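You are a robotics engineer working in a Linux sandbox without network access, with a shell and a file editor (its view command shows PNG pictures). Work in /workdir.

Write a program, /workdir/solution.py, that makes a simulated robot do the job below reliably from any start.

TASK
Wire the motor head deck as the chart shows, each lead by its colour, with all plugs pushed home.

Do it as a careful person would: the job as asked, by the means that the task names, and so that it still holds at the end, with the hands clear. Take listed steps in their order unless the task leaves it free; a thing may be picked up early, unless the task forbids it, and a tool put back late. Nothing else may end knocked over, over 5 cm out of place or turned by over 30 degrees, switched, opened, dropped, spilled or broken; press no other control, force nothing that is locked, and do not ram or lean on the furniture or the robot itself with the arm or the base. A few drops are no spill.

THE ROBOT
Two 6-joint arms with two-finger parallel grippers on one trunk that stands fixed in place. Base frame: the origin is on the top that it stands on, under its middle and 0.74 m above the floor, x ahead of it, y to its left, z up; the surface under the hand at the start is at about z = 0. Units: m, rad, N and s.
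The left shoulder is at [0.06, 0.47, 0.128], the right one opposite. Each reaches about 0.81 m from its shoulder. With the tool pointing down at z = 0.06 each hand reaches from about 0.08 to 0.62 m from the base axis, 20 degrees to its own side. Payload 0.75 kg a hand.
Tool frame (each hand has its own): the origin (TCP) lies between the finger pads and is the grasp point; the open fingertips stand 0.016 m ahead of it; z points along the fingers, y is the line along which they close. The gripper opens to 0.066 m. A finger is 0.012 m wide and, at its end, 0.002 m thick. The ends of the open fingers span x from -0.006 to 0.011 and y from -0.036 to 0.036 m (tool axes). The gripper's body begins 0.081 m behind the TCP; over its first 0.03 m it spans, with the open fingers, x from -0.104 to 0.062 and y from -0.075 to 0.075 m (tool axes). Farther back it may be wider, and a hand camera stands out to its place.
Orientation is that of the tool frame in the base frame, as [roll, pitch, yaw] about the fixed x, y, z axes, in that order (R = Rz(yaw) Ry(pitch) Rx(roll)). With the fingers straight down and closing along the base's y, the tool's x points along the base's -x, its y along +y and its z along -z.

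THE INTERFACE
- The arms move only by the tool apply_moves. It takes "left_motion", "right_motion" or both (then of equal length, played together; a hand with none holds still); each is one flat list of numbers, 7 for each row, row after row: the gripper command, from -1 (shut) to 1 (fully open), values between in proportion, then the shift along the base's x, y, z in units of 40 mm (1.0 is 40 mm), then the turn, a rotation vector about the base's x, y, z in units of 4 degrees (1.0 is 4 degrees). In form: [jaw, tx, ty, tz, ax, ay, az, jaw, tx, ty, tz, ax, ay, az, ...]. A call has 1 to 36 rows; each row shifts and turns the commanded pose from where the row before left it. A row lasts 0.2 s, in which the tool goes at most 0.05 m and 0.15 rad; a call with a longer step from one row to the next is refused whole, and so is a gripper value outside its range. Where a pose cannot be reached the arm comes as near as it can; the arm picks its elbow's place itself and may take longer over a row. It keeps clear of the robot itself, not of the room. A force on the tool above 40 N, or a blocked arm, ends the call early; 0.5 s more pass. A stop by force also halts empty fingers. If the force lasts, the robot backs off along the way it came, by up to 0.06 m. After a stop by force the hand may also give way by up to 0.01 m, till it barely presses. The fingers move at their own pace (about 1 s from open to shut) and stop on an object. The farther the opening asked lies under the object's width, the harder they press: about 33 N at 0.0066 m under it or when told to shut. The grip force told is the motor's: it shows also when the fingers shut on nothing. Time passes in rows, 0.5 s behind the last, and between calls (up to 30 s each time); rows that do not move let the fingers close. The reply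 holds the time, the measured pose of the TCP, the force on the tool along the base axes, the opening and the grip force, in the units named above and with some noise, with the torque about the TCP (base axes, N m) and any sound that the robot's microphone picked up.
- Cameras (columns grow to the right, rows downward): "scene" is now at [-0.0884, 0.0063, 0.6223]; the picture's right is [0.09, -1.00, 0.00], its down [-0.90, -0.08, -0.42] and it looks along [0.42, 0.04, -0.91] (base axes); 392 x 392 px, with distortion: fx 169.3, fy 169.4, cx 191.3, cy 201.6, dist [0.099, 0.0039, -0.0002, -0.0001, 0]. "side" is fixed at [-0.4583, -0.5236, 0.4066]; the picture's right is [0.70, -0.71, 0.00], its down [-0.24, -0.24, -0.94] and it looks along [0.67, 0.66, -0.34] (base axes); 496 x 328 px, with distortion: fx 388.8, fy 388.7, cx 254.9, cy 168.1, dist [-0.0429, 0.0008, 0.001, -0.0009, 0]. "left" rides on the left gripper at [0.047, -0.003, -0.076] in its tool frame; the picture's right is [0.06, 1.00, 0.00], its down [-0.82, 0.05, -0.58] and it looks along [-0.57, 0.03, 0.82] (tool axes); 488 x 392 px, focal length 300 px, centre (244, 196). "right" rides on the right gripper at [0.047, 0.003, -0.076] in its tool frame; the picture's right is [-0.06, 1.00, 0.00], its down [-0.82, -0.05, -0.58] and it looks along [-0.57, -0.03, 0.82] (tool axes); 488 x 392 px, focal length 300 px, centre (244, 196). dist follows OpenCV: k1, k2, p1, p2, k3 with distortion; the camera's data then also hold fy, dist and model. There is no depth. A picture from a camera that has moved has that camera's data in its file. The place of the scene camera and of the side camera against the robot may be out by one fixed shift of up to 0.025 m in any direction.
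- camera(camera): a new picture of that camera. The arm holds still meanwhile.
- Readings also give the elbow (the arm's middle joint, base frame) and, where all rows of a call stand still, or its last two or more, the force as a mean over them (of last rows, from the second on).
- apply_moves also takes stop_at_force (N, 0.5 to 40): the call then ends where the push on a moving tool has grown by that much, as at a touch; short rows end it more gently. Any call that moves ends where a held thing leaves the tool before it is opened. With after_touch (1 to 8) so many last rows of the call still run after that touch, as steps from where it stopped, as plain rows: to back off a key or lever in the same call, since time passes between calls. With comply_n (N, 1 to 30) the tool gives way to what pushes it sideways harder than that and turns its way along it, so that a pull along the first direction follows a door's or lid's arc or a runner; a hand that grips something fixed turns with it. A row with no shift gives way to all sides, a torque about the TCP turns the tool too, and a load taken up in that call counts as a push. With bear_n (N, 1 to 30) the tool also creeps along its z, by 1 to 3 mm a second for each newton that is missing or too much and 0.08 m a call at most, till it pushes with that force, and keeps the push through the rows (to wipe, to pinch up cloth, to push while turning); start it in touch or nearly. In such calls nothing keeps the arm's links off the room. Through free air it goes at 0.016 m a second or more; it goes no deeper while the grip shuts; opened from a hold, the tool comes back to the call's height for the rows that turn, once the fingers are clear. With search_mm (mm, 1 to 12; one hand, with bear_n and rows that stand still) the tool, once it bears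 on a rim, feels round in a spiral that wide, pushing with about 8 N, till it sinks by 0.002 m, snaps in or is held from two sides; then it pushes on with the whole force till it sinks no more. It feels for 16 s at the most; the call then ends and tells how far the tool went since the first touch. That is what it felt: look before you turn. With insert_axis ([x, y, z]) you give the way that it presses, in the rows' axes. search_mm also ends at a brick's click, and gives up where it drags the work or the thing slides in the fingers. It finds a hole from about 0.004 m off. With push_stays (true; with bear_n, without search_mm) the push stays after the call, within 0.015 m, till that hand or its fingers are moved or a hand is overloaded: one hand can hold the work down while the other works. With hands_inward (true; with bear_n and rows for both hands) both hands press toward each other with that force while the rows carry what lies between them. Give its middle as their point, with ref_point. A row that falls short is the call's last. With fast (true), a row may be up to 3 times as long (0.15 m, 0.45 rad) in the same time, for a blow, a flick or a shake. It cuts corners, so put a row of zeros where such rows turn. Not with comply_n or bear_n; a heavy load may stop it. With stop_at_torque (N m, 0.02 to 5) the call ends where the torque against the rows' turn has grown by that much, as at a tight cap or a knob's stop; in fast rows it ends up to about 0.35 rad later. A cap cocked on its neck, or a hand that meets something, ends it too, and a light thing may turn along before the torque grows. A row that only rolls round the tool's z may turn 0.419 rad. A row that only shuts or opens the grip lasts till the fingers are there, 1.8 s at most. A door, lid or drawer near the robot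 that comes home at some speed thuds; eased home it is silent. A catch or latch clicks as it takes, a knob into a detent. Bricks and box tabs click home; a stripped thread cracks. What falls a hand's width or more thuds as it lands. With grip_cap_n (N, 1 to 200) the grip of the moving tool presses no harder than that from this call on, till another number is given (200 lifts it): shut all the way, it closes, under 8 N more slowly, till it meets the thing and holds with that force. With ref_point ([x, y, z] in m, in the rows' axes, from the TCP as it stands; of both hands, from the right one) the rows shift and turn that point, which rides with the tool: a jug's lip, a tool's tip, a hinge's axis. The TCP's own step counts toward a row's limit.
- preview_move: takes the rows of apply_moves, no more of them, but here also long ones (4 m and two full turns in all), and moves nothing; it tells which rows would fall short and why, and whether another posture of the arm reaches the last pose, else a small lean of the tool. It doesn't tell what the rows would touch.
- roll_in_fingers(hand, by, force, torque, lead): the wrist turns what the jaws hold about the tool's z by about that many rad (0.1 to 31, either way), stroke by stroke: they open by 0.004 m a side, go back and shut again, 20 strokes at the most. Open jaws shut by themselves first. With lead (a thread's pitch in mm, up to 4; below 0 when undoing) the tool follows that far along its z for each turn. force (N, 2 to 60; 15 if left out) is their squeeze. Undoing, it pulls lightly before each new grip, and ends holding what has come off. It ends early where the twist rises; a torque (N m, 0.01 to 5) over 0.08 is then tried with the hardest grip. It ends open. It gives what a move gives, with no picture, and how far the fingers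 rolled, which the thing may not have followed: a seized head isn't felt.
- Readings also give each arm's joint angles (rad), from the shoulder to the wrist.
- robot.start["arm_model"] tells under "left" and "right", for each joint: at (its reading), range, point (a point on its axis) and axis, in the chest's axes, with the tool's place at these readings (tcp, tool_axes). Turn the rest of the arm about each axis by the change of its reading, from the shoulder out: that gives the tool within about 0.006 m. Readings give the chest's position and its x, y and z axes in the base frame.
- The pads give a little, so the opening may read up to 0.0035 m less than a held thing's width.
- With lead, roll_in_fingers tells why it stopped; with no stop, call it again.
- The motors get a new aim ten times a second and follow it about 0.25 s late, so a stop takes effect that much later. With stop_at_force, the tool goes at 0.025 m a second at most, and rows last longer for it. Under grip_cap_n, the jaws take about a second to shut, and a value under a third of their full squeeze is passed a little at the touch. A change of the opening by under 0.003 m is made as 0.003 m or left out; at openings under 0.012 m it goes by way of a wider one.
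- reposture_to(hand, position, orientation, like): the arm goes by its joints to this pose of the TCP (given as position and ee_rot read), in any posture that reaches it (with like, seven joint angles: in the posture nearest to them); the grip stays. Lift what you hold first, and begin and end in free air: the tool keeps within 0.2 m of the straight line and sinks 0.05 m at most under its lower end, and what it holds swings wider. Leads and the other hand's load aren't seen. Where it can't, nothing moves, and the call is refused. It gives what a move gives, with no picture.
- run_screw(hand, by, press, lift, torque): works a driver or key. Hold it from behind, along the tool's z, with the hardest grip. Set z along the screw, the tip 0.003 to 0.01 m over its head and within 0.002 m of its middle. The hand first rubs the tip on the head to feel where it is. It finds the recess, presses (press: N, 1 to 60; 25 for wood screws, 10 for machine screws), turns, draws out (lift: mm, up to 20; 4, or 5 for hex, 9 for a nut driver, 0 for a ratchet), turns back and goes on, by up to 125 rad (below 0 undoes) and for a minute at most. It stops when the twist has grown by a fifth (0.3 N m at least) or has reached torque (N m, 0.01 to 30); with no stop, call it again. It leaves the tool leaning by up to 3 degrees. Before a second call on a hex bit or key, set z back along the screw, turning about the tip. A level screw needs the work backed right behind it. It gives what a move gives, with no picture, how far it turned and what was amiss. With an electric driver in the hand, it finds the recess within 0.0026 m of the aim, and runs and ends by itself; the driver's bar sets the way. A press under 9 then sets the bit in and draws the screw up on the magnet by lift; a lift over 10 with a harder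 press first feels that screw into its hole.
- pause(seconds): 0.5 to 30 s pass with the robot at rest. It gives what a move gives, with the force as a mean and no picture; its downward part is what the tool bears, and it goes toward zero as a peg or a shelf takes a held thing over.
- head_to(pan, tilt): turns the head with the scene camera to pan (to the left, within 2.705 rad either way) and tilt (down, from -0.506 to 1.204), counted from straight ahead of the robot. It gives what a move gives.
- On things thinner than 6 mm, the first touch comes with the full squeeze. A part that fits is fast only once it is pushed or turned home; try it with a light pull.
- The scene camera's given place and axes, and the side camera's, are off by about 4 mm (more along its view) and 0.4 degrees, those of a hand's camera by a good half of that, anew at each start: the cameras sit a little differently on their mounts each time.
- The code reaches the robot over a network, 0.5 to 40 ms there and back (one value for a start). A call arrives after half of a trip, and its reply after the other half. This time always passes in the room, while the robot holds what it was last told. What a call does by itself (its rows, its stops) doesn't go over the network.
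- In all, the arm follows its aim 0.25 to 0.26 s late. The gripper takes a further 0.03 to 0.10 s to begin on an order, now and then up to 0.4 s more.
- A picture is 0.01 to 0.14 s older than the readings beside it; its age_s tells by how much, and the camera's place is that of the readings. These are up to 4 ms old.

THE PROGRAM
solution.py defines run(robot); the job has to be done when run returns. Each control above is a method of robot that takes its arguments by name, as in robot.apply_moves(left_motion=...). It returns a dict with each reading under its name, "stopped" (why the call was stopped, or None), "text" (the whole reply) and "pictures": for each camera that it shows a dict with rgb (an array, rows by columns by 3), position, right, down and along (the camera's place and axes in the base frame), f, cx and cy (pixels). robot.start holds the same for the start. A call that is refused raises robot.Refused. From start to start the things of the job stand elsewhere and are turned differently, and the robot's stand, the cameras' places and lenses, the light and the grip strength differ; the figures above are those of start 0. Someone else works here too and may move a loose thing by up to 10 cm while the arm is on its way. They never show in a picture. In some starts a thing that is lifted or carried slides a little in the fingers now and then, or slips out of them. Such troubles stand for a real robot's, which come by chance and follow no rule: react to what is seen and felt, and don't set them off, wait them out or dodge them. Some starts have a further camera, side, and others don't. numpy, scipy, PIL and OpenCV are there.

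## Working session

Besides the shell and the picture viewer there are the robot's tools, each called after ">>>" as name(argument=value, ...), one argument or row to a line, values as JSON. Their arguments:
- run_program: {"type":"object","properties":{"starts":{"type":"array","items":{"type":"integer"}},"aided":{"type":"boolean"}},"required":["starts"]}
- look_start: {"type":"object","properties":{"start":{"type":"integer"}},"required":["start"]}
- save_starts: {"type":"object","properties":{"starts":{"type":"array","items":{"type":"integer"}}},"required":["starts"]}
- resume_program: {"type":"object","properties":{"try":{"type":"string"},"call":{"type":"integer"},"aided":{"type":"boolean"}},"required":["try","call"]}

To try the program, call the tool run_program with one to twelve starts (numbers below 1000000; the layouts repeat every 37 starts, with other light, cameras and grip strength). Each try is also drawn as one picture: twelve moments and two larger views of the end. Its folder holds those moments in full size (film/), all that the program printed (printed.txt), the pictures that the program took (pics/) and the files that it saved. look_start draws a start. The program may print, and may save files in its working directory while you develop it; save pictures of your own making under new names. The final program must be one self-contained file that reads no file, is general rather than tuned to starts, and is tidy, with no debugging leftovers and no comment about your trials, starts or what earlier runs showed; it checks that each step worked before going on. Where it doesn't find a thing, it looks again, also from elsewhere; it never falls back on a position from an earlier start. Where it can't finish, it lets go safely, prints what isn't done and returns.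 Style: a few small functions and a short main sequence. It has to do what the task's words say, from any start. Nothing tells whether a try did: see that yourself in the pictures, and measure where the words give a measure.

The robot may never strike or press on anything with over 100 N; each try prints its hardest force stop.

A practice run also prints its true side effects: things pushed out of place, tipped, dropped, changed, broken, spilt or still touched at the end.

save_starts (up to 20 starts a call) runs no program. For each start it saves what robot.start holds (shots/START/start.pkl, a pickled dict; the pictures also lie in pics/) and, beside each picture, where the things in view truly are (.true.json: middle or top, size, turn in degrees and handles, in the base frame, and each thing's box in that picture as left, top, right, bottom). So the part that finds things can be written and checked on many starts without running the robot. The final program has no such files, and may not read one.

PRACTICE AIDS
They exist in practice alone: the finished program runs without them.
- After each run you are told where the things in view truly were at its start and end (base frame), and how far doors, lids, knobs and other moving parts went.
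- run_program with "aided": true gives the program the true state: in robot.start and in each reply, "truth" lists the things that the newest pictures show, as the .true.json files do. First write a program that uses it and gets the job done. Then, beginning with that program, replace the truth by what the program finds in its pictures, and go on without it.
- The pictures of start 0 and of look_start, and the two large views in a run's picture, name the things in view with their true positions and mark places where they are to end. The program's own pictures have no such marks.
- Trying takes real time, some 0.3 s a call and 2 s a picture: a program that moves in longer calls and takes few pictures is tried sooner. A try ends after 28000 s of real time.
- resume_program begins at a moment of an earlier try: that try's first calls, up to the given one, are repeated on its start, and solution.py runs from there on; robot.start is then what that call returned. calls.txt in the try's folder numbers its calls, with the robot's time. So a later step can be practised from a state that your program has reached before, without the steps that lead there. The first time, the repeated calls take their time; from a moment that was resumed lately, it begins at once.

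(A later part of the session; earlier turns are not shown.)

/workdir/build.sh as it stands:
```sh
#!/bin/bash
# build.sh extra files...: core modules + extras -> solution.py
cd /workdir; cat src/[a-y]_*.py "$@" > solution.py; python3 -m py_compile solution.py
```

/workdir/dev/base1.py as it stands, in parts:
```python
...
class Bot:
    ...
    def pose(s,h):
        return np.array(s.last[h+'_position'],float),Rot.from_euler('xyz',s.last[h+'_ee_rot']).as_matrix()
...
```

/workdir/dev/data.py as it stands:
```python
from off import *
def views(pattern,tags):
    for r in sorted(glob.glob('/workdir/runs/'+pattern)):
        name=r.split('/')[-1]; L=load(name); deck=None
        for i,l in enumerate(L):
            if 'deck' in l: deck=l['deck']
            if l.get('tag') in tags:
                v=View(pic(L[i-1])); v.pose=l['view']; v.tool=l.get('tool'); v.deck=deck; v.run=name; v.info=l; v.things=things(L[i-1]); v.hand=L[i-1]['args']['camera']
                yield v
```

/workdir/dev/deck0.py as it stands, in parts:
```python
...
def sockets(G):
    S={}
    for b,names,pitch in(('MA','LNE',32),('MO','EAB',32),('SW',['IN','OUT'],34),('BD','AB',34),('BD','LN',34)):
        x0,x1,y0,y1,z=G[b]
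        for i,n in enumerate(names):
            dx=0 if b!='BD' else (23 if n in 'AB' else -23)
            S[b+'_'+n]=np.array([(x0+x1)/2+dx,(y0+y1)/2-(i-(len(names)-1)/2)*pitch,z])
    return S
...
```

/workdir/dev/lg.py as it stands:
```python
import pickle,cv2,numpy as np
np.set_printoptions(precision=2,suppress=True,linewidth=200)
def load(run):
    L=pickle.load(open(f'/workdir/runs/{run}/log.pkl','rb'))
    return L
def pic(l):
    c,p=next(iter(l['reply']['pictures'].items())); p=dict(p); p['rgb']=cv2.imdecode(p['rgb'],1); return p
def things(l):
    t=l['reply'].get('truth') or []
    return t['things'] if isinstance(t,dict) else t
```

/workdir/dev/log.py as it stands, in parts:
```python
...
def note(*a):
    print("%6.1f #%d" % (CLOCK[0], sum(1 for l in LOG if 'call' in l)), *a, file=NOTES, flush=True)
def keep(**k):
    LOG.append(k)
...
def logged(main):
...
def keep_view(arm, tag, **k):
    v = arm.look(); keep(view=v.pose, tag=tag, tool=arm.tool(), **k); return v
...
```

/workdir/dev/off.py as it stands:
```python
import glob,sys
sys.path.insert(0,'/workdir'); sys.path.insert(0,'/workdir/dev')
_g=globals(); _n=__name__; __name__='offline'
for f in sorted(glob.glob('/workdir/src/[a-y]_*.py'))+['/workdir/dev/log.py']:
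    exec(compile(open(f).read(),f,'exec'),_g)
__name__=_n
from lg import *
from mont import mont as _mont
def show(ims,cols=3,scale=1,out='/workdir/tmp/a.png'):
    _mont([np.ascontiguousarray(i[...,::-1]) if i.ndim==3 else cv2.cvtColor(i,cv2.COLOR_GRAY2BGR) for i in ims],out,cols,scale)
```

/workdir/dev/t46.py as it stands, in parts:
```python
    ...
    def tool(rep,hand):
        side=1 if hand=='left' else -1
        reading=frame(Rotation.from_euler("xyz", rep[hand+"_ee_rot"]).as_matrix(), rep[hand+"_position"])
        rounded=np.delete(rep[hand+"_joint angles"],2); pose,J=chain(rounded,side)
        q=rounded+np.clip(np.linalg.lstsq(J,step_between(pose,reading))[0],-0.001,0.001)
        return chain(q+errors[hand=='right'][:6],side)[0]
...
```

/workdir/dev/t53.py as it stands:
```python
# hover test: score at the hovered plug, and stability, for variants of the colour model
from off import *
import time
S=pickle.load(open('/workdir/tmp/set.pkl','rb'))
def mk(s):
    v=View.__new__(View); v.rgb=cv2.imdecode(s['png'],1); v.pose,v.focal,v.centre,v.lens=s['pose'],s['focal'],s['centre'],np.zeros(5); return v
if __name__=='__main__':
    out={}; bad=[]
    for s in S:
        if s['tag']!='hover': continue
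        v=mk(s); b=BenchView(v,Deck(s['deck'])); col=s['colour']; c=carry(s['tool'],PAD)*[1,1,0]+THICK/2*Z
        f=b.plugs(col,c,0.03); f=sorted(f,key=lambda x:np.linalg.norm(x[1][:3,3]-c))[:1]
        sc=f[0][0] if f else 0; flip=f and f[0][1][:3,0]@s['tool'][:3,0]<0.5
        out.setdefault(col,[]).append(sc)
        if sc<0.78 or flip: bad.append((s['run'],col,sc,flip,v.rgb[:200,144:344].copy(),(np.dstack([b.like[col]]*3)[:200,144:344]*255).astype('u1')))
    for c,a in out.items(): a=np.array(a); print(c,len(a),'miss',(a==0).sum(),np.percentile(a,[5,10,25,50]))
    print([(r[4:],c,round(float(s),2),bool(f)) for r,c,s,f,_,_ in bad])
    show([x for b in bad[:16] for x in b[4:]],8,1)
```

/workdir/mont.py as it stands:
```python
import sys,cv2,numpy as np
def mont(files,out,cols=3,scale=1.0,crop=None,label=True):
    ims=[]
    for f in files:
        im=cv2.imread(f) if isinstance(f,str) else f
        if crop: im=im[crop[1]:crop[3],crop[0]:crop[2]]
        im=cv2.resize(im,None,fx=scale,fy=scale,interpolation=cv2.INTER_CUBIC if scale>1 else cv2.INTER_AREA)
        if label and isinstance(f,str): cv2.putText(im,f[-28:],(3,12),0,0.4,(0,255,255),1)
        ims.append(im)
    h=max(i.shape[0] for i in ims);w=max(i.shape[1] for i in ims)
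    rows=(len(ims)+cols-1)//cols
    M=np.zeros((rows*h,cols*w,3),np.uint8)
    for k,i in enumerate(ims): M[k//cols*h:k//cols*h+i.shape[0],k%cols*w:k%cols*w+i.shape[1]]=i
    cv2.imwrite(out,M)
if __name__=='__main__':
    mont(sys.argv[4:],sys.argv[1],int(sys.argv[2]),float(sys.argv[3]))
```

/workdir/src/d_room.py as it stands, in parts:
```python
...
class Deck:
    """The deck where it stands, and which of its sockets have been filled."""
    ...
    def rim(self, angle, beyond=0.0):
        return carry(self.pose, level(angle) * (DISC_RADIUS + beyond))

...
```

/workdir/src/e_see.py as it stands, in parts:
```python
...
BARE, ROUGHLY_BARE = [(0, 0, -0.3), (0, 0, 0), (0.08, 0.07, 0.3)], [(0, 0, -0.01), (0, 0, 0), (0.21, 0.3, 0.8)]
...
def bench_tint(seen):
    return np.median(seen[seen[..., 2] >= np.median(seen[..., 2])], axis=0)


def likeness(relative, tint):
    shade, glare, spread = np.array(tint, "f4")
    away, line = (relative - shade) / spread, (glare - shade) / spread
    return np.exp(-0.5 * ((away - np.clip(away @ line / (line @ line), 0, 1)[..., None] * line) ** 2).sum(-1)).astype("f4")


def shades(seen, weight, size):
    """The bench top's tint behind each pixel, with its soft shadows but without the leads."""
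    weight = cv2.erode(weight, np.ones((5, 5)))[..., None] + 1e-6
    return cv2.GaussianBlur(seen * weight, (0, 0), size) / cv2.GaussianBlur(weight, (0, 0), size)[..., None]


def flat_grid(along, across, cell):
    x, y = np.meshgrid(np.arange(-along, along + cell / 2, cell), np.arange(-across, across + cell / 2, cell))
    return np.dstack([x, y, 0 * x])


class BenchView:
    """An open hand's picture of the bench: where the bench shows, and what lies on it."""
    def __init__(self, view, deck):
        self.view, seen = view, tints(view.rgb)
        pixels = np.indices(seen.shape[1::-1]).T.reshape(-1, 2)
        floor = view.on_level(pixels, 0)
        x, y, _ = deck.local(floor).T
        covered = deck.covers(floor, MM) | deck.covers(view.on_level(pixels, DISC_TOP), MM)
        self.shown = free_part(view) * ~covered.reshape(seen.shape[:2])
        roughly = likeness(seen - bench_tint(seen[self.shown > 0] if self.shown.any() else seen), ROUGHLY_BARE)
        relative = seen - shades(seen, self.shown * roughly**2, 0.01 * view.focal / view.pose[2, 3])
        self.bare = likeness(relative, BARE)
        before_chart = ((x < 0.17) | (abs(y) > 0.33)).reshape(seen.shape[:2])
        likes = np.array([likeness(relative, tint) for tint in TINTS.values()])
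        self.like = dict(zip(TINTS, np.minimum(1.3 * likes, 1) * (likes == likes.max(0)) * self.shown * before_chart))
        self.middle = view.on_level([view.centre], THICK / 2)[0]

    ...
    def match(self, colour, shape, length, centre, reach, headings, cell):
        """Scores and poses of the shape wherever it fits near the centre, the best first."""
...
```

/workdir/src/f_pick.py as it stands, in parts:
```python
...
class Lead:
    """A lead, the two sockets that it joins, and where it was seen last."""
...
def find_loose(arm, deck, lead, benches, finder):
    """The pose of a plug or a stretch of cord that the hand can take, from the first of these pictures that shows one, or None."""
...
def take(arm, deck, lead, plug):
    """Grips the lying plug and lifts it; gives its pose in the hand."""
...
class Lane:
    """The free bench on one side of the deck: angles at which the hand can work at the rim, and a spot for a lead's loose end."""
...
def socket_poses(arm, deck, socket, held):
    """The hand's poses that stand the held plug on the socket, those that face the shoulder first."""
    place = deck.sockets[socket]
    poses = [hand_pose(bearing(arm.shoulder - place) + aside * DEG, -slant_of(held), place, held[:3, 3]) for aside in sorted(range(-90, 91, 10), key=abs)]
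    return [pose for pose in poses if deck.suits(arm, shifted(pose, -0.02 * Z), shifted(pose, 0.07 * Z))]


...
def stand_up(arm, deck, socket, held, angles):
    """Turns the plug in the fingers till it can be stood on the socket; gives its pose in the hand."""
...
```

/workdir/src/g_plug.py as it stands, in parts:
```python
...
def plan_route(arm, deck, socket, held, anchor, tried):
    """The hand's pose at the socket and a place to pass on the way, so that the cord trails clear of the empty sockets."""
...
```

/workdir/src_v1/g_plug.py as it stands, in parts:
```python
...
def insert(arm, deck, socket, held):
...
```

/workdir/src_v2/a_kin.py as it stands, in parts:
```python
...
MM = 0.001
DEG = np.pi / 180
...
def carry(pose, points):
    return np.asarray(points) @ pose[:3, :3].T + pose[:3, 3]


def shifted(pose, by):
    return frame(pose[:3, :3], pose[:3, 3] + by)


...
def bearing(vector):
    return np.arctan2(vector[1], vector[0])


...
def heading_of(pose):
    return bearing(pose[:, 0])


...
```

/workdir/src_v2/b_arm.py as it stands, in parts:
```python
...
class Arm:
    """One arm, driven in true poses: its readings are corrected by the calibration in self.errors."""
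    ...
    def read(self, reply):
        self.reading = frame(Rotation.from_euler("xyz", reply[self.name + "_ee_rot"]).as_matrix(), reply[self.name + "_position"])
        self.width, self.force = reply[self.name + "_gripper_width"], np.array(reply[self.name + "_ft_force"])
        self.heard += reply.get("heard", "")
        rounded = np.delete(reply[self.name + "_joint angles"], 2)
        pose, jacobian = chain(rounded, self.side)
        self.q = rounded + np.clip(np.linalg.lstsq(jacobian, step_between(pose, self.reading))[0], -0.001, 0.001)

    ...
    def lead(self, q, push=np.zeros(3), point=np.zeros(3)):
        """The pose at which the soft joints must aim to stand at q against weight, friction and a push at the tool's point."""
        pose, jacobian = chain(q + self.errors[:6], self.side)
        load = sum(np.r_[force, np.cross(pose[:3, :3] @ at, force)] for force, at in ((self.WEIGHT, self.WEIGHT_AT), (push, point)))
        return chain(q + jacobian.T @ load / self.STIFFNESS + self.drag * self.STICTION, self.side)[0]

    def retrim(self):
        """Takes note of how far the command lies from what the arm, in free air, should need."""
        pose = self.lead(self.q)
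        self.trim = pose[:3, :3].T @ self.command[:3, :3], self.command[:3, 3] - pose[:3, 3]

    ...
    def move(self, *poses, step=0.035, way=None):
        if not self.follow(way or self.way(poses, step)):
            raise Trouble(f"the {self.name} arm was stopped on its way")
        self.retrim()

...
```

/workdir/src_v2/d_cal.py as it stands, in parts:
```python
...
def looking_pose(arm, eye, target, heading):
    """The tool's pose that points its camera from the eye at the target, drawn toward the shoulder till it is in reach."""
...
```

View /workdir/tmp/b.png

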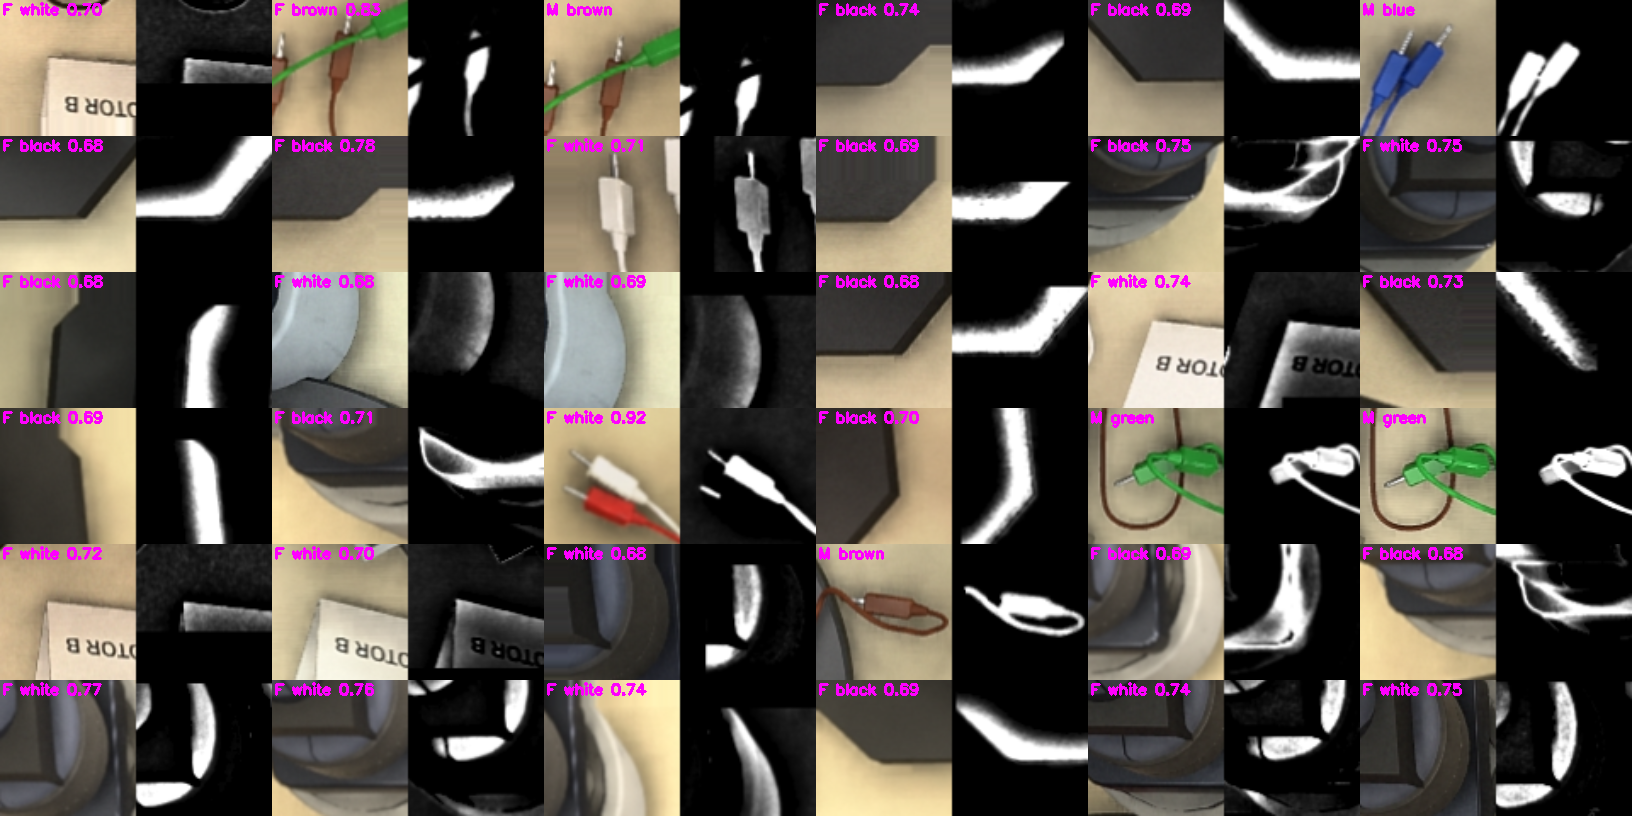

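```bash
cd /workdir && python3 - <<'E'
p='src/e_see.py'; s=open(p).read()
a=s.index('def shades'); b=s.index('def flat_grid')
s=s[:a]+'''def shades(seen, shown, size):
    """The bench top's tint behind each pixel, with its soft shadows but without what lies on it."""
    usual = bench_tint(seen[shown > 0] if shown.any() else seen)
    weight = cv2.erode(shown * likeness(seen - usual, ROUGHLY_BARE) ** 2, np.ones((5, 5)))
    return usual + cv2.GaussianBlur((seen - usual) * weight[..., None], (0, 0), size) / (cv2.GaussianBlur(weight, (0, 0), size)[..., None] + 0.05)


'''+s[b:]
a=s.index('        roughly = '); b=s.index('        self.bare =')
s=s[:a]+"        relative = seen - shades(seen, self.shown, 0.01 * view.focal / view.pose[2, 3])\n"+s[b:]
open(p,'w').write(s)
E
export OMP_NUM_THREADS=1; (python3 dev/t53.py; ) 2>&1 & (python3 dev/t55.py 0 8) 2>&1; wait; ls shots | wc -l; ls shots/0 shots/0/pics; cat shots/0/pics/000_scene.true.json | python3 -c "
import json,sys
d=json.load(sys.stdin); d=d['things'] if isinstance(d,dict) else d
for t in d:
    if 'plug' not in t['name'] and 'lead' not in t['name']: print(t)"
python3 - <<'E'
import sys; sys.path.insert(0,'/workdir/dev')
from off import *
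ims=[]
for n in (0,4,5,7,9,14):
    st=pickle.load(open(f'/workdir/shots/{n}/start.pkl','rb')); ims.append(cv2.resize(np.asarray(st['pictures']['scene']['rgb'])[:300,30:360],None,fx=1.6,fy=1.6))
show(ims,3,1)
E
```

```text
black 58 miss 5 [0.   0.78 0.88 0.91]
green 46 miss 1 [0.84 0.86 0.88 0.92]
blue 52 miss 0 [0.78 0.81 0.89 0.95]
brown 51 miss 0 [0.78 0.81 0.88 0.93]
white 38 miss 0 [0.83 0.86 0.87 0.9 ]
red 39 miss 1 [0.8  0.81 0.89 0.94]
[('start1', 'blue', 0.7, False), ('start1', 'red', 0.0, False), ('start14', 'black', 0.0, False), ('start18', 'blue', 0.76, False), ('start18', 'blue', 0.77, False), ('start3', 'green', 0.0, False), ('start3', 'green', 0.69, True), ('start3', 'brown', 0.76, False), ('start0', 'black', 0.0, False), ('start0', 'black', 0.9, True), ('start0', 'black', 0.0, False), ('start1', 'black', 0.0, False), ('start1', 'black', 0.0, False), ('start2', 'brown', 0.89, True), ('start2', 'brown', 0.78, False), ('start2', 'brown', 0.71, False), ('start5', 'black', 0.78, False)]
[(('black', 'hit'), 15), (('black', 'miss'), 1), (('blue', 'hit'), 24), (('blue', 'miss'), 1), (('brown', 'false'), 1), (('brown', 'hit'), 38), (('brown', 'miss'), 2), (('green', 'hit'), 24), (('green', 'miss'), 3), (('red', 'hit'), 22), (('white', 'false'), 13)]
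{'brown': [0.74, 0.9, 0.93], 'blue': [0.71, 0.88, 0.93], 'black': [0.7, 0.87, 0.89], 'red': [0.84, 0.92, 0.94], 'white': [0.83, 0.85, 0.9], 'green': [0.73, 0.89, 0.91]}
24
shots/0:
pics
start.pkl

shots/0/pics:
000_left.json
000_left.png
000_left.true.json
000_right.json
000_right.png
000_right.true.json
000_scene.json
000_scene.png
000_scene.true.json
000_side.json
000_side.png
000_side.true.json
```

View /workdir/tmp/a.png

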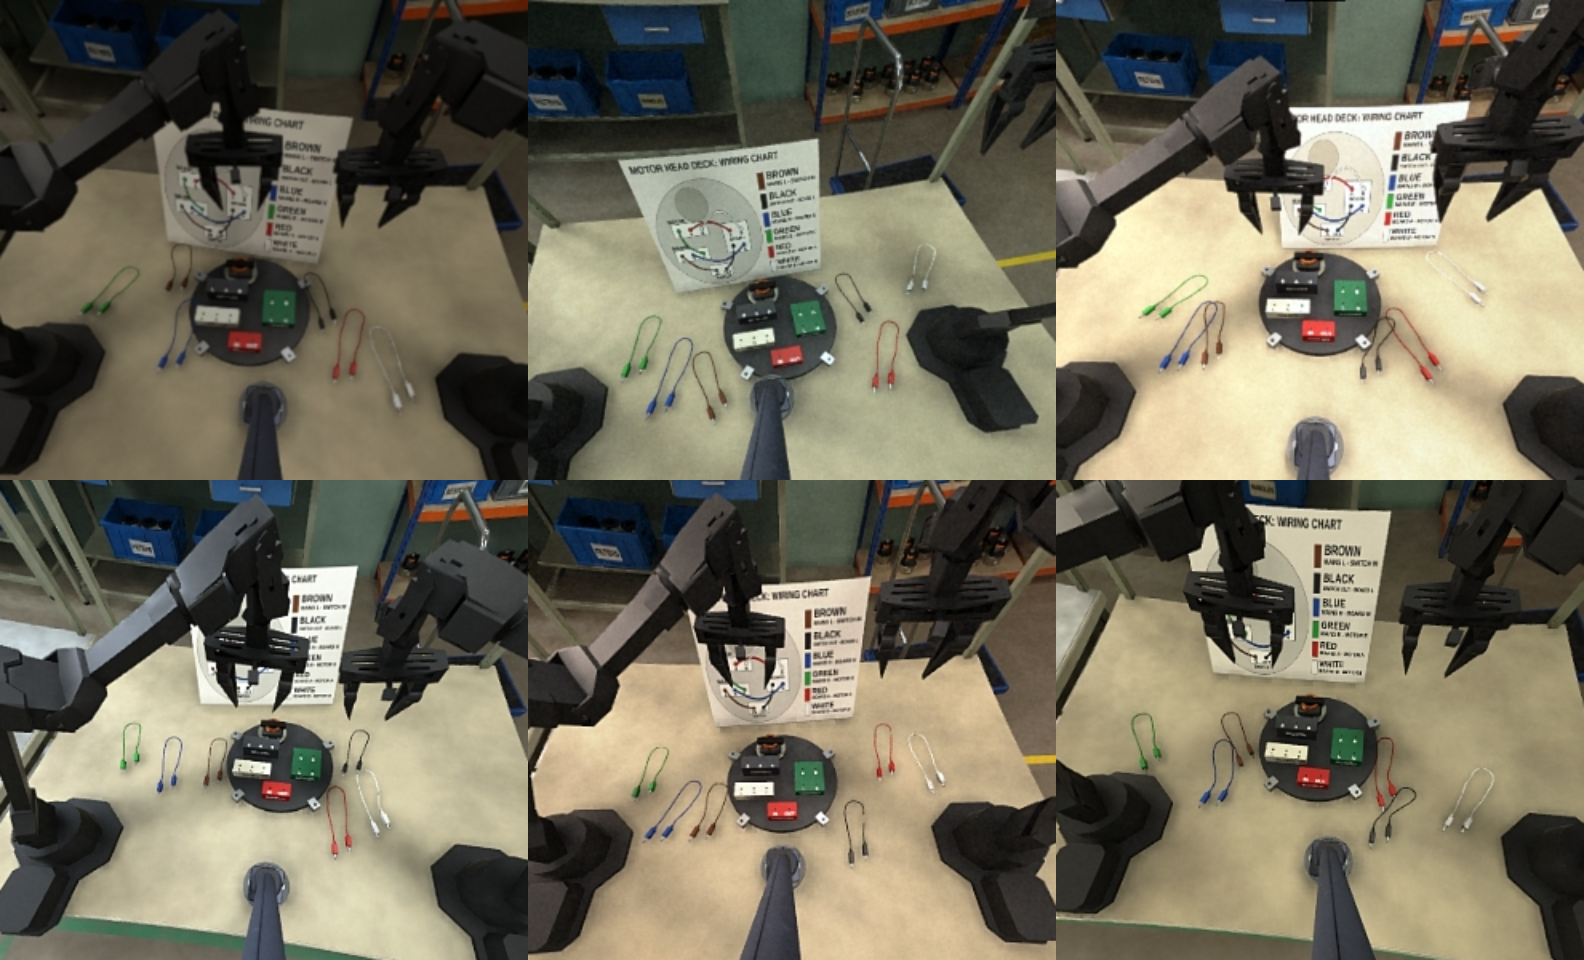

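```bash
cd /workdir && python3 - <<'E'
import sys; sys.path.insert(0,'/workdir/dev')
from data import *
ims=[]
for pat in ('025_start4','025_start6'):
    prev=None
    for v in views(pat,['over','failed','home']):
        if v.info['socket']=='BOARD N' and v.info['tag']!='over':
            for w in (prev,v):
                im=cv2.resize(w.rgb[10:170,164:324],None,fx=1.65,fy=1.65); cv2.putText(im,w.info['tag'],(2,14),0,0.5,(255,0,255),2); ims.append(im)
        prev=v
show(ims,6,1)
E
awk '$2>="#408" && $2<="#530"' runs/025_start4/notes.txt | grep -e "#4[0-9][0-9]" -e "#5[0-3][0-9]" | grep -e push -e held -e FAILED -e over| cut -c1-150 | head -60
```

```text
 476.0 #412 blue hover 0.94 [-0.01 -0.74] 137
 496.9 #430 held 5.9 slant 26 slid [-3.12  0.32  0.73] true slant 25 dz 0.9
 505.5 #433 over BOARD N 0.87 [-1.2  0.8] (array([ 159., -140.,   76.]), 39.0, 1)
 510.4 #439 push [-0. -0. -8.] [-1.72  0.01 -9.01] [-1.7 -0.5 14.7]
 511.1 #440 push [ -0.85  -0.25 -15.  ] [ -1.72   0.07 -10.  ] [-0.8  6.2 19.2]
 511.9 #441 push [ -1.25   2.85 -22.  ] [ -1.61   0.43 -12.48] [ 0.5 -3.7 27.6]
 512.6 #442 push [ -1.   1. -29.] [ -1.77   0.28 -12.24] [-0.2  3.2 32.5]
 513.6 #443 push [ -1.1   2.6 -33.5] [ -1.58  -0.06 -12.88] [-0.8  2.7 35.3]
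 514.5 #445 FAILED (array([ 158., -139.,   52.]), 39.0, 1)
 526.0 #454 held 6.0 slant 29 slid [-3.05  0.32  1.36] true slant 29 dz 0.9
 535.6 #458 over BOARD N 0.96 [0.4 0.2] (array([ 160., -140.,   78.]), -30.0, 1)
 550.6 #478 push [-0. -0. -8.] [-0.79  0.82 -8.14] [ 1.1 -0.5 16. ]
 551.3 #479 push [  0.55  -0.25 -15.  ] [-0.9   0.63 -8.3 ] [-0.7  4.1 19.2]
 552.1 #480 push [  0.2   1.8 -22. ] [-0.84  0.77 -9.67] [-1.3  2.  24.4]
 552.8 #481 push [ -0.45   2.8  -29.  ] [ -0.78   0.92 -11.24] [ 2.3 -8.1 29.2]
 553.6 #482 push [  0.7   -1.25 -36.  ] [ -0.77   0.69 -12.5 ] [-0.4  1.  36.4]
 554.5 #484 FAILED (array([ 157., -139.,   52.]), -31.0, 2)
 561.8 #491 held 6.3 slant 31 slid [-3.02  0.32  0.97] true slant 30 dz 0.7
 570.2 #494 over BOARD N 0.72 [-0.8  1.2] (array([ 158., -138.,   74.]), 40.0, 1)
 576.9 #503 push [-0. -0. -8.] [-1.71  0.42 -7.44] [-0.8  2.6 14.7]
 577.7 #504 push [ -0.4   1.3 -15. ] [-1.92  0.29 -8.06] [-0.6  0.5 27. ]
 578.4 #505 push [ -0.7    1.55 -22.  ] [-1.95  0.26 -8.14] [ 0.  -0.4 32.4]
 579.1 #506 push [ -0.7    1.35 -26.6 ] [-2.04  0.31 -8.24] [-1.2 -4.8 38.2]
 580.1 #508 FAILED (array([ 158., -138.,   56.]), 39.0, 2)
 589.9 #515 held 6.2 slant 31 slid [-3.02  0.32  0.97] true slant 29 dz 0.6
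 599.5 #519 over BOARD N 0.66 [0.4 0.6] (array([ 160., -140.,   76.]), -30.0, 1)
 604.0 #525 push [-0. -0. -8.] [-0.59  0.9  -8.83] [ 1.1  1.8 19.5]
 604.8 #526 push [  0.55   0.9  -15.  ] [-0.72  0.72 -9.11] [-2.3  8.9 22.5]
 605.5 #527 push [ -0.6    5.35 -22.  ] [ -0.74   1.14 -10.87] [ 1.7 -7.8 28.3]
 607.2 #530 FAILED (array([ 158., -139.,   53.]), -30.0, 1)
```

View /workdir/tmp/a.png

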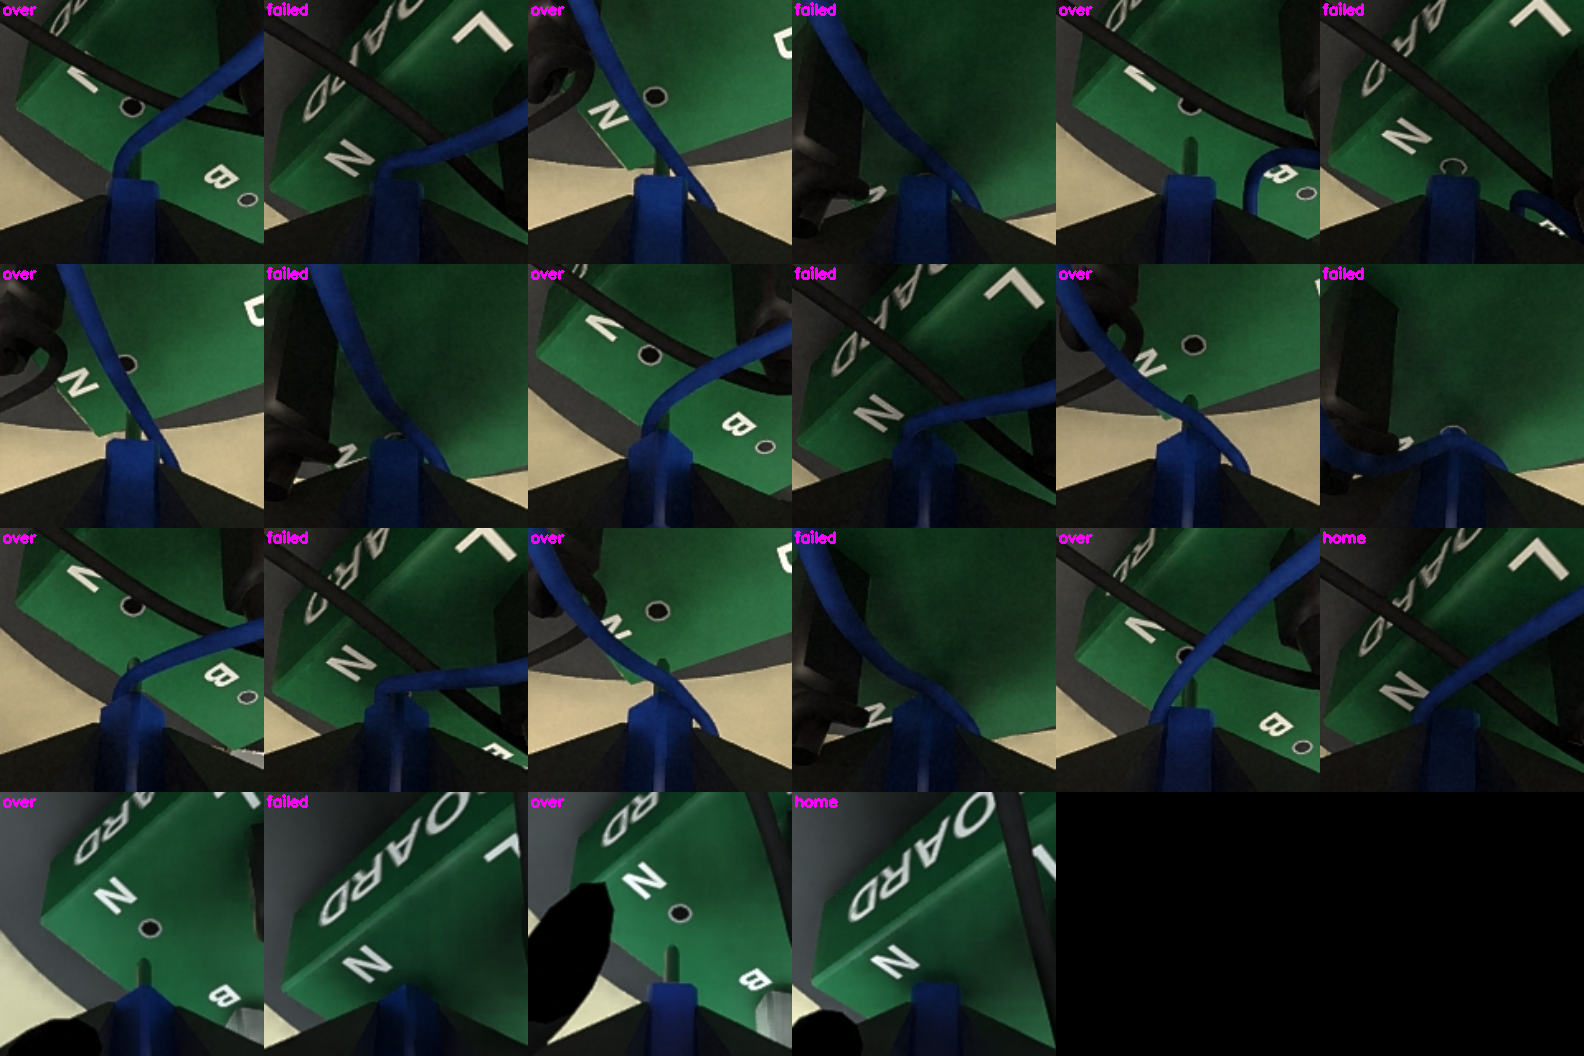

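```bash
cd /workdir && cat > dev/t56.py <<'E'
# push profiles: true height above home and force, per push
from off import *
import re
for r in sorted(glob.glob('/workdir/runs/'+sys.argv[1])):
    name=r.split('/')[-1]; L=load(name); calls=[l for l in L if 'call' in l]; deck=Deck([l['deck'] for l in L if 'deck' in l][0])
    out=[]
    for line in open(r+'/notes.txt'):
        m=re.match(r'\s*([\d.]+) #(\d+) (.*)',line)
        if not m: continue
        n,t=int(m[2]),m[3]
        if t.startswith('====='): col=t.split()[1]
        if t.startswith('over'): sock=' '.join(t.split()[1:3]); out=[]
        if t.startswith('push'):
            l=calls[n-1]; hand='left' if 'left_motion' in l['args'] else 'right'; p=np.array(l['reply'][hand+'_position'])
            P=[x for x in things(l) if x['name']==col+' bullet plug']
            d=float(re.findall(r'-?[\d.]+',t)[5])
            z=min(P,key=lambda x:np.linalg.norm(np.array(x['centre'])[:2]-deck.sockets[sock][:2]))['centre'][2] if P else np.nan
            out.append('%.0f/%.1f:%.0f%s'%((z-deck.sockets[sock][2])/MM-9.7,d+14,l['reply'][hand+'_ft_force'][2],'*' if 'snap' in l['reply'].get('heard','') else ''))
        if t.startswith(('HOME','FAILED')): print(name[9:],hand[0],sock.ljust(10),t[:4],' '.join(out))
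E
python3 dev/t56.py '025_start[46]'
```

```text
4 r BOARD L    HOME -0/0.3:11* -0/0.0:23
4 r SWITCH OUT HOME 2/0.2:15 1/-0.4:17* 1/-0.6:22
4 l MAINS L    HOME 0/0.6:16* 0/0.6:19
4 l SWITCH IN  HOME 3/3.5:13 2/2.2:20*
4 r BOARD A    HOME 5/3.5:20 4/3.2:22 -0/-0.7:31*
4 r MOTOR A    HOME 1/0.1:13* 1/0.7:20
4 l MAINS N    HOME 4/4.6:19 0/0.2:23*
4 l BOARD N    FAIL 5/5.0:15 4/4.0:19 2/1.5:28 2/1.8:32 2/1.1:35
4 l BOARD N    FAIL 6/5.9:16 5/5.7:19 5/4.3:24 3/2.8:29 2/1.5:36
4 l BOARD N    FAIL 6/6.6:15 6/5.9:27 6/5.9:32 6/5.8:38
4 l BOARD N    FAIL 6/5.2:20 5/4.9:22 4/3.1:28
4 l BOARD N    FAIL 5/3.4:16 3/0.6:22 2/0.3:23 2/-0.2:32 2/-0.0:34 2/-0.2:39
4 l BOARD N    FAIL 6/4.4:17 5/4.7:22 5/3.7:28 4/2.8:37
4 l BOARD N    FAIL 5/4.1:19 5/4.1:27 5/4.1:32 5/4.0:37
4 l BOARD N    FAIL 6/5.1:17 5/4.5:23 5/3.4:29 3/1.7:36
4 l MAINS N    HOME 5/4.9:16 0/0.1:18*
4 l BOARD N    HOME 4/4.1:15 1/0.6:18* -0/-0.3:30
4 l MOTOR E    HOME 0/-0.0:15* 0/0.0:19
4 l MOTOR E    HOME 0/-0.3:18* 0/-0.3:20
4 l MOTOR E    HOME 0/0.2:9* 0/0.0:18 0/0.1:23
4 l MOTOR E    HOME 4/4.0:18 0/-0.6:18*
4 l MOTOR E    HOME 5/5.1:19 0/-0.2:21*
4 l MOTOR E    HOME 0/-0.3:15* 0/-0.5:18
4 l MOTOR E    HOME 0/0.1:16* 0/-0.1:18 0/-0.1:27
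4 l MAINS E    HOME 2/1.2:16* 0/-0.2:24
4 r BOARD B    HOME nan/5.9:27 nan/4.8:32 nan/4.2:33 nan/0.2:29*
4 r MOTOR B    HOME nan/3.6:17 nan/0.1:18* nan/0.0:28
6 r BOARD B    HOME nan/5.2:19 nan/0.9:21*
6 r BOARD B    HOME nan/5.7:22 nan/5.6:28 nan/-0.5:30*
6 r MOTOR B    HOME nan/0.1:13* nan/0.0:21
6 l MAINS L    HOME 0/0.1:12* 0/0.1:19
6 l SWITCH IN  HOME -0/0.4:16* -0/0.5:17 -0/0.7:27
6 r BOARD L    HOME -0/0.8:13* -0/0.3:20
6 r SWITCH OUT HOME -0/-0.3:15* -0/-0.4:19
6 r BOARD A    HOME 5/4.7:18 1/1.3:21*
6 r MOTOR A    HOME 4/2.7:16 1/-1.1:16* 0/-1.4:24
6 l MAINS N    HOME 4/4.0:14 1/1.2:20*
6 l BOARD N    FAIL 5/4.8:17 5/4.0:22 2/1.6:29 2/1.1:36
6 l MAINS N    HOME 4/2.5:17 0/-1.7:20*
6 l BOARD N    HOME 5/6.2:18 1/2.5:22*
6 l MOTOR E    HOME 4/5.0:18 0/0.9:18*
6 l MAINS E    HOME 4/3.9:18 1/1.1:23*
```

```bash
cd /workdir && grep -e route -e "=====" runs/025_start4/notes.txt | sed -n 13,26p; sed -n '405,409p' runs/025_start4/calls.txt | cut -c1-200; cat > dev/mkresume.py <<'E'
# mkresume.py run call -> dev/state.py with the calibration and the filled sockets at that call
from off import *
import re
run,n=sys.argv[1],int(sys.argv[2]); L=load(run); c=[l for l in L if 'deck' in l][0]
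filled={}; k=0
for l in L:
    k+='call' in l
    if k>n: break
    if l.get('tag')=='home': filled[l['socket']]=l['tool'].round(4).tolist()
open('/workdir/dev/state.py','w').write(f'''
def restore(robot):
    robot.start=dict(robot.start); P={{}}
    for h in ('left','right'):
        r=robot.camera(camera=h); P.update(r['pictures']); robot.start.update(r)
    robot.start['pictures']=P
    arms=[Arm(robot,'left',1),Arm(robot,'right',-1)]
    for a,e in zip(arms,{[e.tolist() for e in c['errors']]}): a.errors=np.array(e); a.command=a.lead(a.q); a.retrim()
    deck=Deck(np.array({c['deck'].tolist()})); deck.filled={{k:np.array(v) for k,v in {filled}.items()}}
    keep(deck=deck.pose,errors=[a.errors for a in arms])
    return arms,deck
WIRING={{'brown':('MAINS L','SWITCH IN'),'black':('SWITCH OUT','BOARD L'),'blue':('MAINS N','BOARD N'),'green':('MAINS E','MOTOR E'),'red':('BOARD A','MOTOR A'),'white':('BOARD B','MOTOR B')}}
''')
print(list(filled))
E
python3 dev/mkresume.py 025_start4 406; cat dev/x2.py | head -30; python3 -c "
import sys; sys.path.insert(0,'dev')
from lg import *
L=[l for l in load('025_start4') if 'call' in l]
for i in (403,404,405,406,407,408): print(i+1,L[i]['call'],L[i]['reply']['t'])
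"
```

```text
 425.4 #367 ===== blue MAINS N misses 0
 448.1 #388 route -70 [-69.   139.47]
 473.0 #408 ===== blue BOARD N misses 0
 496.9 #430 route 30 [ 3.42 -5.49]
 526.0 #454 route -40 [-76.42 -10.61]
 561.8 #491 route 30 [ 3.42 -5.49]
 589.9 #515 route -40 [-76.42 -10.61]
 618.4 #538 ===== blue BOARD N misses 1
 640.0 #559 route 30 [ 3.42 -5.49]
 669.4 #584 route -40 [-76.42 -10.61]
 697.9 #607 route 30 [ 3.42 -5.49]
 732.1 #639 route -40 [-76.42 -10.61]
 760.5 #662 ===== blue BOARD N misses 2
 776.6 #675 route -70 [-69.   139.47]
405 467.7 s apply_moves
406 468.5 s apply_moves
407 473.0 s apply_moves
408 473.1 s camera
409 473.4 s preview_move
['BOARD L', 'SWITCH OUT', 'MAINS L', 'SWITCH IN', 'BOARD A', 'MOTOR A', 'MAINS N']
WIRING={'brown':('MAINS L','SWITCH IN'),'black':('SWITCH OUT','BOARD L'),'blue':('MAINS N','BOARD N'),'green':('MAINS E','MOTOR E'),'red':('BOARD A','MOTOR A'),'white':('BOARD B','MOTOR B')}
def main(robot):
    rng=np.random.default_rng(1)
    arms=[Arm(robot,'left',1),Arm(robot,'right',-1)]
    for arm in arms: park(arm)
    deck=Deck(calibrate(arms,find_deck(robot)))
    keep(deck=deck.pose,errors=[a.errors for a in arms])
    leads=[Lead(c,s,deck) for c,s in WIRING.items()]
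    arm=arms[SIDE(robot)]
    lead=leads[2] if arm.side>0 else leads[4]
    lead.length=0.26
    find_leads([arm],deck,[lead]); arm.colour=lead.colour
    lane=Lane(arm,deck,lead,lead.sockets[0])
    plug=find_loose(arm,deck,lead,[survey(arm,deck,lead.place)],BenchView.plugs)
    held=stand_up(arm,deck,lead.sockets[0],take(arm,deck,lead,plug),lane.angles)
    for n,socket in enumerate(['MAINS L','MAINS N','SWITCH IN','MOTOR E'] if arm.side>0 else ['BOARD L','BOARD A','SWITCH OUT','MOTOR B']):
        poses=socket_poses(arm,deck,socket,held)
        if not poses: continue
        pose=poses[min(len(poses)-1,int(rng.integers(0,12)))]; tip=held[:3,3]; place=deck.sockets[socket]
        if n==0: lay_out(arm,deck,lead,pose,lane.spot)
        else: travel(arm,shifted(pose,0.02*Z),0.12)
        for trial in range(3):
            note('trial',socket,'aside',round(np.degrees(heading_of(pose) - bearing(arm.shoulder - deck.sockets[socket]) + np.pi) % 360 - 180))
            note('RESULT',feel_for_socket(arm,deck,socket,held,pose))
            pull_out(arm,deck,socket,tip)
            pose=poses[min(len(poses)-1,int(rng.integers(0,14)))]
            arm.move(shifted(pose,0.025*Z))
    lay_down(arm,deck,lane.spot)
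SIDE=lambda robot:int(robot.start['right_position'][0]*1e4)%2
run=logged(main)
404 apply_moves 466.4
405 apply_moves 467.7
406 apply_moves 468.5
407 apply_moves 473.0Traceback (most recent call last):
  File "<string>", line 5, in <module>
    for i in (403,404,405,406,407,408): print(i+1,L[i]['call'],L[i]['reply']['t'])
                                                               ~~~~~~~~~~~~~^^^^^
KeyError: 't'
```

```bash
cd /workdir && cat > dev/x3.py <<'E'
def main(robot):
    arms,deck=restore(robot); arm,eye=arms; arm.colour='blue'
    robot.head_to(pan=-0.3,tilt=1.2)
    lead=Lead('blue',WIRING['blue'],deck); lead.place=deck.rim(100*DEG,0.08)
    eye.move(looking_pose(eye,deck.middle+[0.12,-0.3,0.2],deck.middle+[-0.03,0,0.08],100*DEG))
    def snap(tag):
        keep_view(eye,'eye',what=tag); robot.camera(camera='side' if 'side' in SIDEOK else 'scene'); keep(tag='eye2',view=np.eye(4),what=tag)
    try: robot.camera(camera='side'); SIDEOK=['side']
    except Exception: SIDEOK=[]
    lane=Lane(arm,deck,lead,'MAINS N')
    plug=find_loose(arm,deck,lead,[lane.bench],BenchView.plugs); snap('before')
    held=take(arm,deck,lead,plug); snap('taken')
    held=stand_up(arm,deck,'BOARD N',held,lane.angles); snap('stood')
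    socket='BOARD N'; place=deck.sockets[socket]
    pose,via=plan_route(arm,deck,socket,held,deck.sockets['MAINS N'],[])
    height=0.11
    arm.move(shifted(arm.tool(), (height - 0.01 - carry(arm.tool(), held[:3, 3])[2]) * Z)); snap('up')
    arm.move(shifted(pose, np.r_[via[:2], height] - place)); snap('via')
    arm.move(shifted(pose, np.r_[place[:2], height] - place)); snap('above')
    arm.move(shifted(pose,0.014*Z)); snap('over'); keep_view(arm,'eye',what='own'); keep_view(arm,'eye2',what='own')
    poses=socket_poses(arm,deck,socket,held); note([round(np.degrees(heading_of(p) - bearing(arm.shoulder - place) + np.pi) % 360 - 180) for p in poses])
    for p in (poses[-1],poses[0]):
        arm.move(shifted(p,0.03*Z),shifted(p,0.014*Z)); snap('turned'); keep_view(arm,'eye',what='own'); keep_view(arm,'eye2',what='own')
run=logged(main)
E
./build.sh dev/log.py dev/state.py dev/x3.py
```

```text
(no output)
```

>>> resume_program(
  try="025_start4",
  call=406,
  aided=true,
)

```text
start 4: the program ran to its end; ended at 517 s after 57 calls; force stops 0; side effects: wd blue b is still touched; wd black lead is still touched; picture: runs/026_start4/film.png
truly, at the start (base frame, m): brown lead middle [0.093, 0.152, 0.002]; brown bullet plug middle [-0.006, 0.14, 0.006], turned -74.0 degrees; brown bullet plug middle [0.023, 0.113, 0.006], turned -74.0 degrees; black lead middle [0.265, -0.262, 0.002]; black bullet plug middle [0.167, -0.267, 0.006], turned -78.0 degrees; black bullet plug middle [0.193, -0.296, 0.006], turned -78.0 degrees; blue lead middle [0.13, 0.219, 0.002]; blue bullet plug middle [0.034, 0.271, 0.006], turned -110.0 degrees; blue bullet plug middle [0.041, 0.232, 0.006], turned -110.0 degrees; green lead middle [0.221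, 0.294, 0.002]; green bullet plug middle [0.13, 0.333, 0.006], turned -104.0 degrees; green bullet plug middle [0.141, 0.295, 0.006], turned -104.0 degrees; red lead middle [0.085, -0.311, 0.002]; red bullet plug middle [-0.005, -0.249, 0.006], turned -117.0 degrees; red bullet plug middle [-0.002, -0.288, 0.006], turned -117.0 degrees; white lead middle [0.317, -0.503, 0.002]
truly, at the end (base frame, m): brown lead middle [0.107, 0.014, 0.067]; brown bullet plug middle [0.148, 0.054, 0.05], turned 122.0 degrees; brown bullet plug middle [0.088, -0.033, 0.056], turned -66.0 degrees; black lead middle [0.105, -0.093, 0.068]; black bullet plug middle [0.088, -0.067, 0.056], turned -136.0 degrees; black bullet plug middle [0.158, -0.105, 0.05], turned -71.0 degrees; blue lead middle [0.16, -0.063, 0.073]; blue bullet plug middle [0.148, 0.022, 0.05], turned 123.0 degrees; blue bullet plug middle [0.158, -0.138, 0.071], turned 9.0 degrees; green lead middle [0.221, 0.294, 0.002]; green bullet plug middle [0.13, 0.333, 0.006], turned -104.0 degrees; green bullet plug middle [0.141, 0.295, 0.006], turned -104.0 degrees; red lead middle [0.231, -0.03, 0.072]; red bullet plug middle [0.22, 0.006, 0.065], turned -58.0 degrees; red bullet plug middle [0.204, -0.105, 0.05], turned -69.0 degrees; white bullet plug middle [0.236, -0.43, 0.006], turned -124.0 degrees
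wall 118 cpu 3
```

```bash
cd /workdir && cat runs/026_start4/notes.txt | cut -c1-200; cat > dev/t57.py <<'E'
from data import *
A=list(views(sys.argv[1],['eye'])); B=list(views(sys.argv[1],['eye2']))
ims=[]
for a in (A if sys.argv[2]=='1' else B):
    im=a.rgb.copy(); cv2.putText(im,a.info['what'],(2,20),0,0.7,(255,0,255),2); ims.append(im)
show(ims,4,0.85)
E
python3 dev/t57.py '026*' 1
```

```text
 480.0 #7 lane [121. 100.  93.] [-96.36 206.64]
 480.0 #7 survey blue [(0.9, [-125.0, 183.0], 135, 0.0)]
 483.1 #13 blue hover 0.95 [-1.4   0.69] 137
 485.7 #16 down [-0.36  0.01  0.72] lean 22
 487.1 #17 width 9.9
 500.4 #26 swing 121 [-1.55  0.58 -0.32] [-0.9 -1.4 -1.3]
 502.8 #31 held 5.2 slant 28 slid [-1.44 -0.22  1.61] true slant 27 dz 1.0
 512.6 #47 [0, -10, 10, -20, 20, -30, 30, -40, 40, -50, 50]
```

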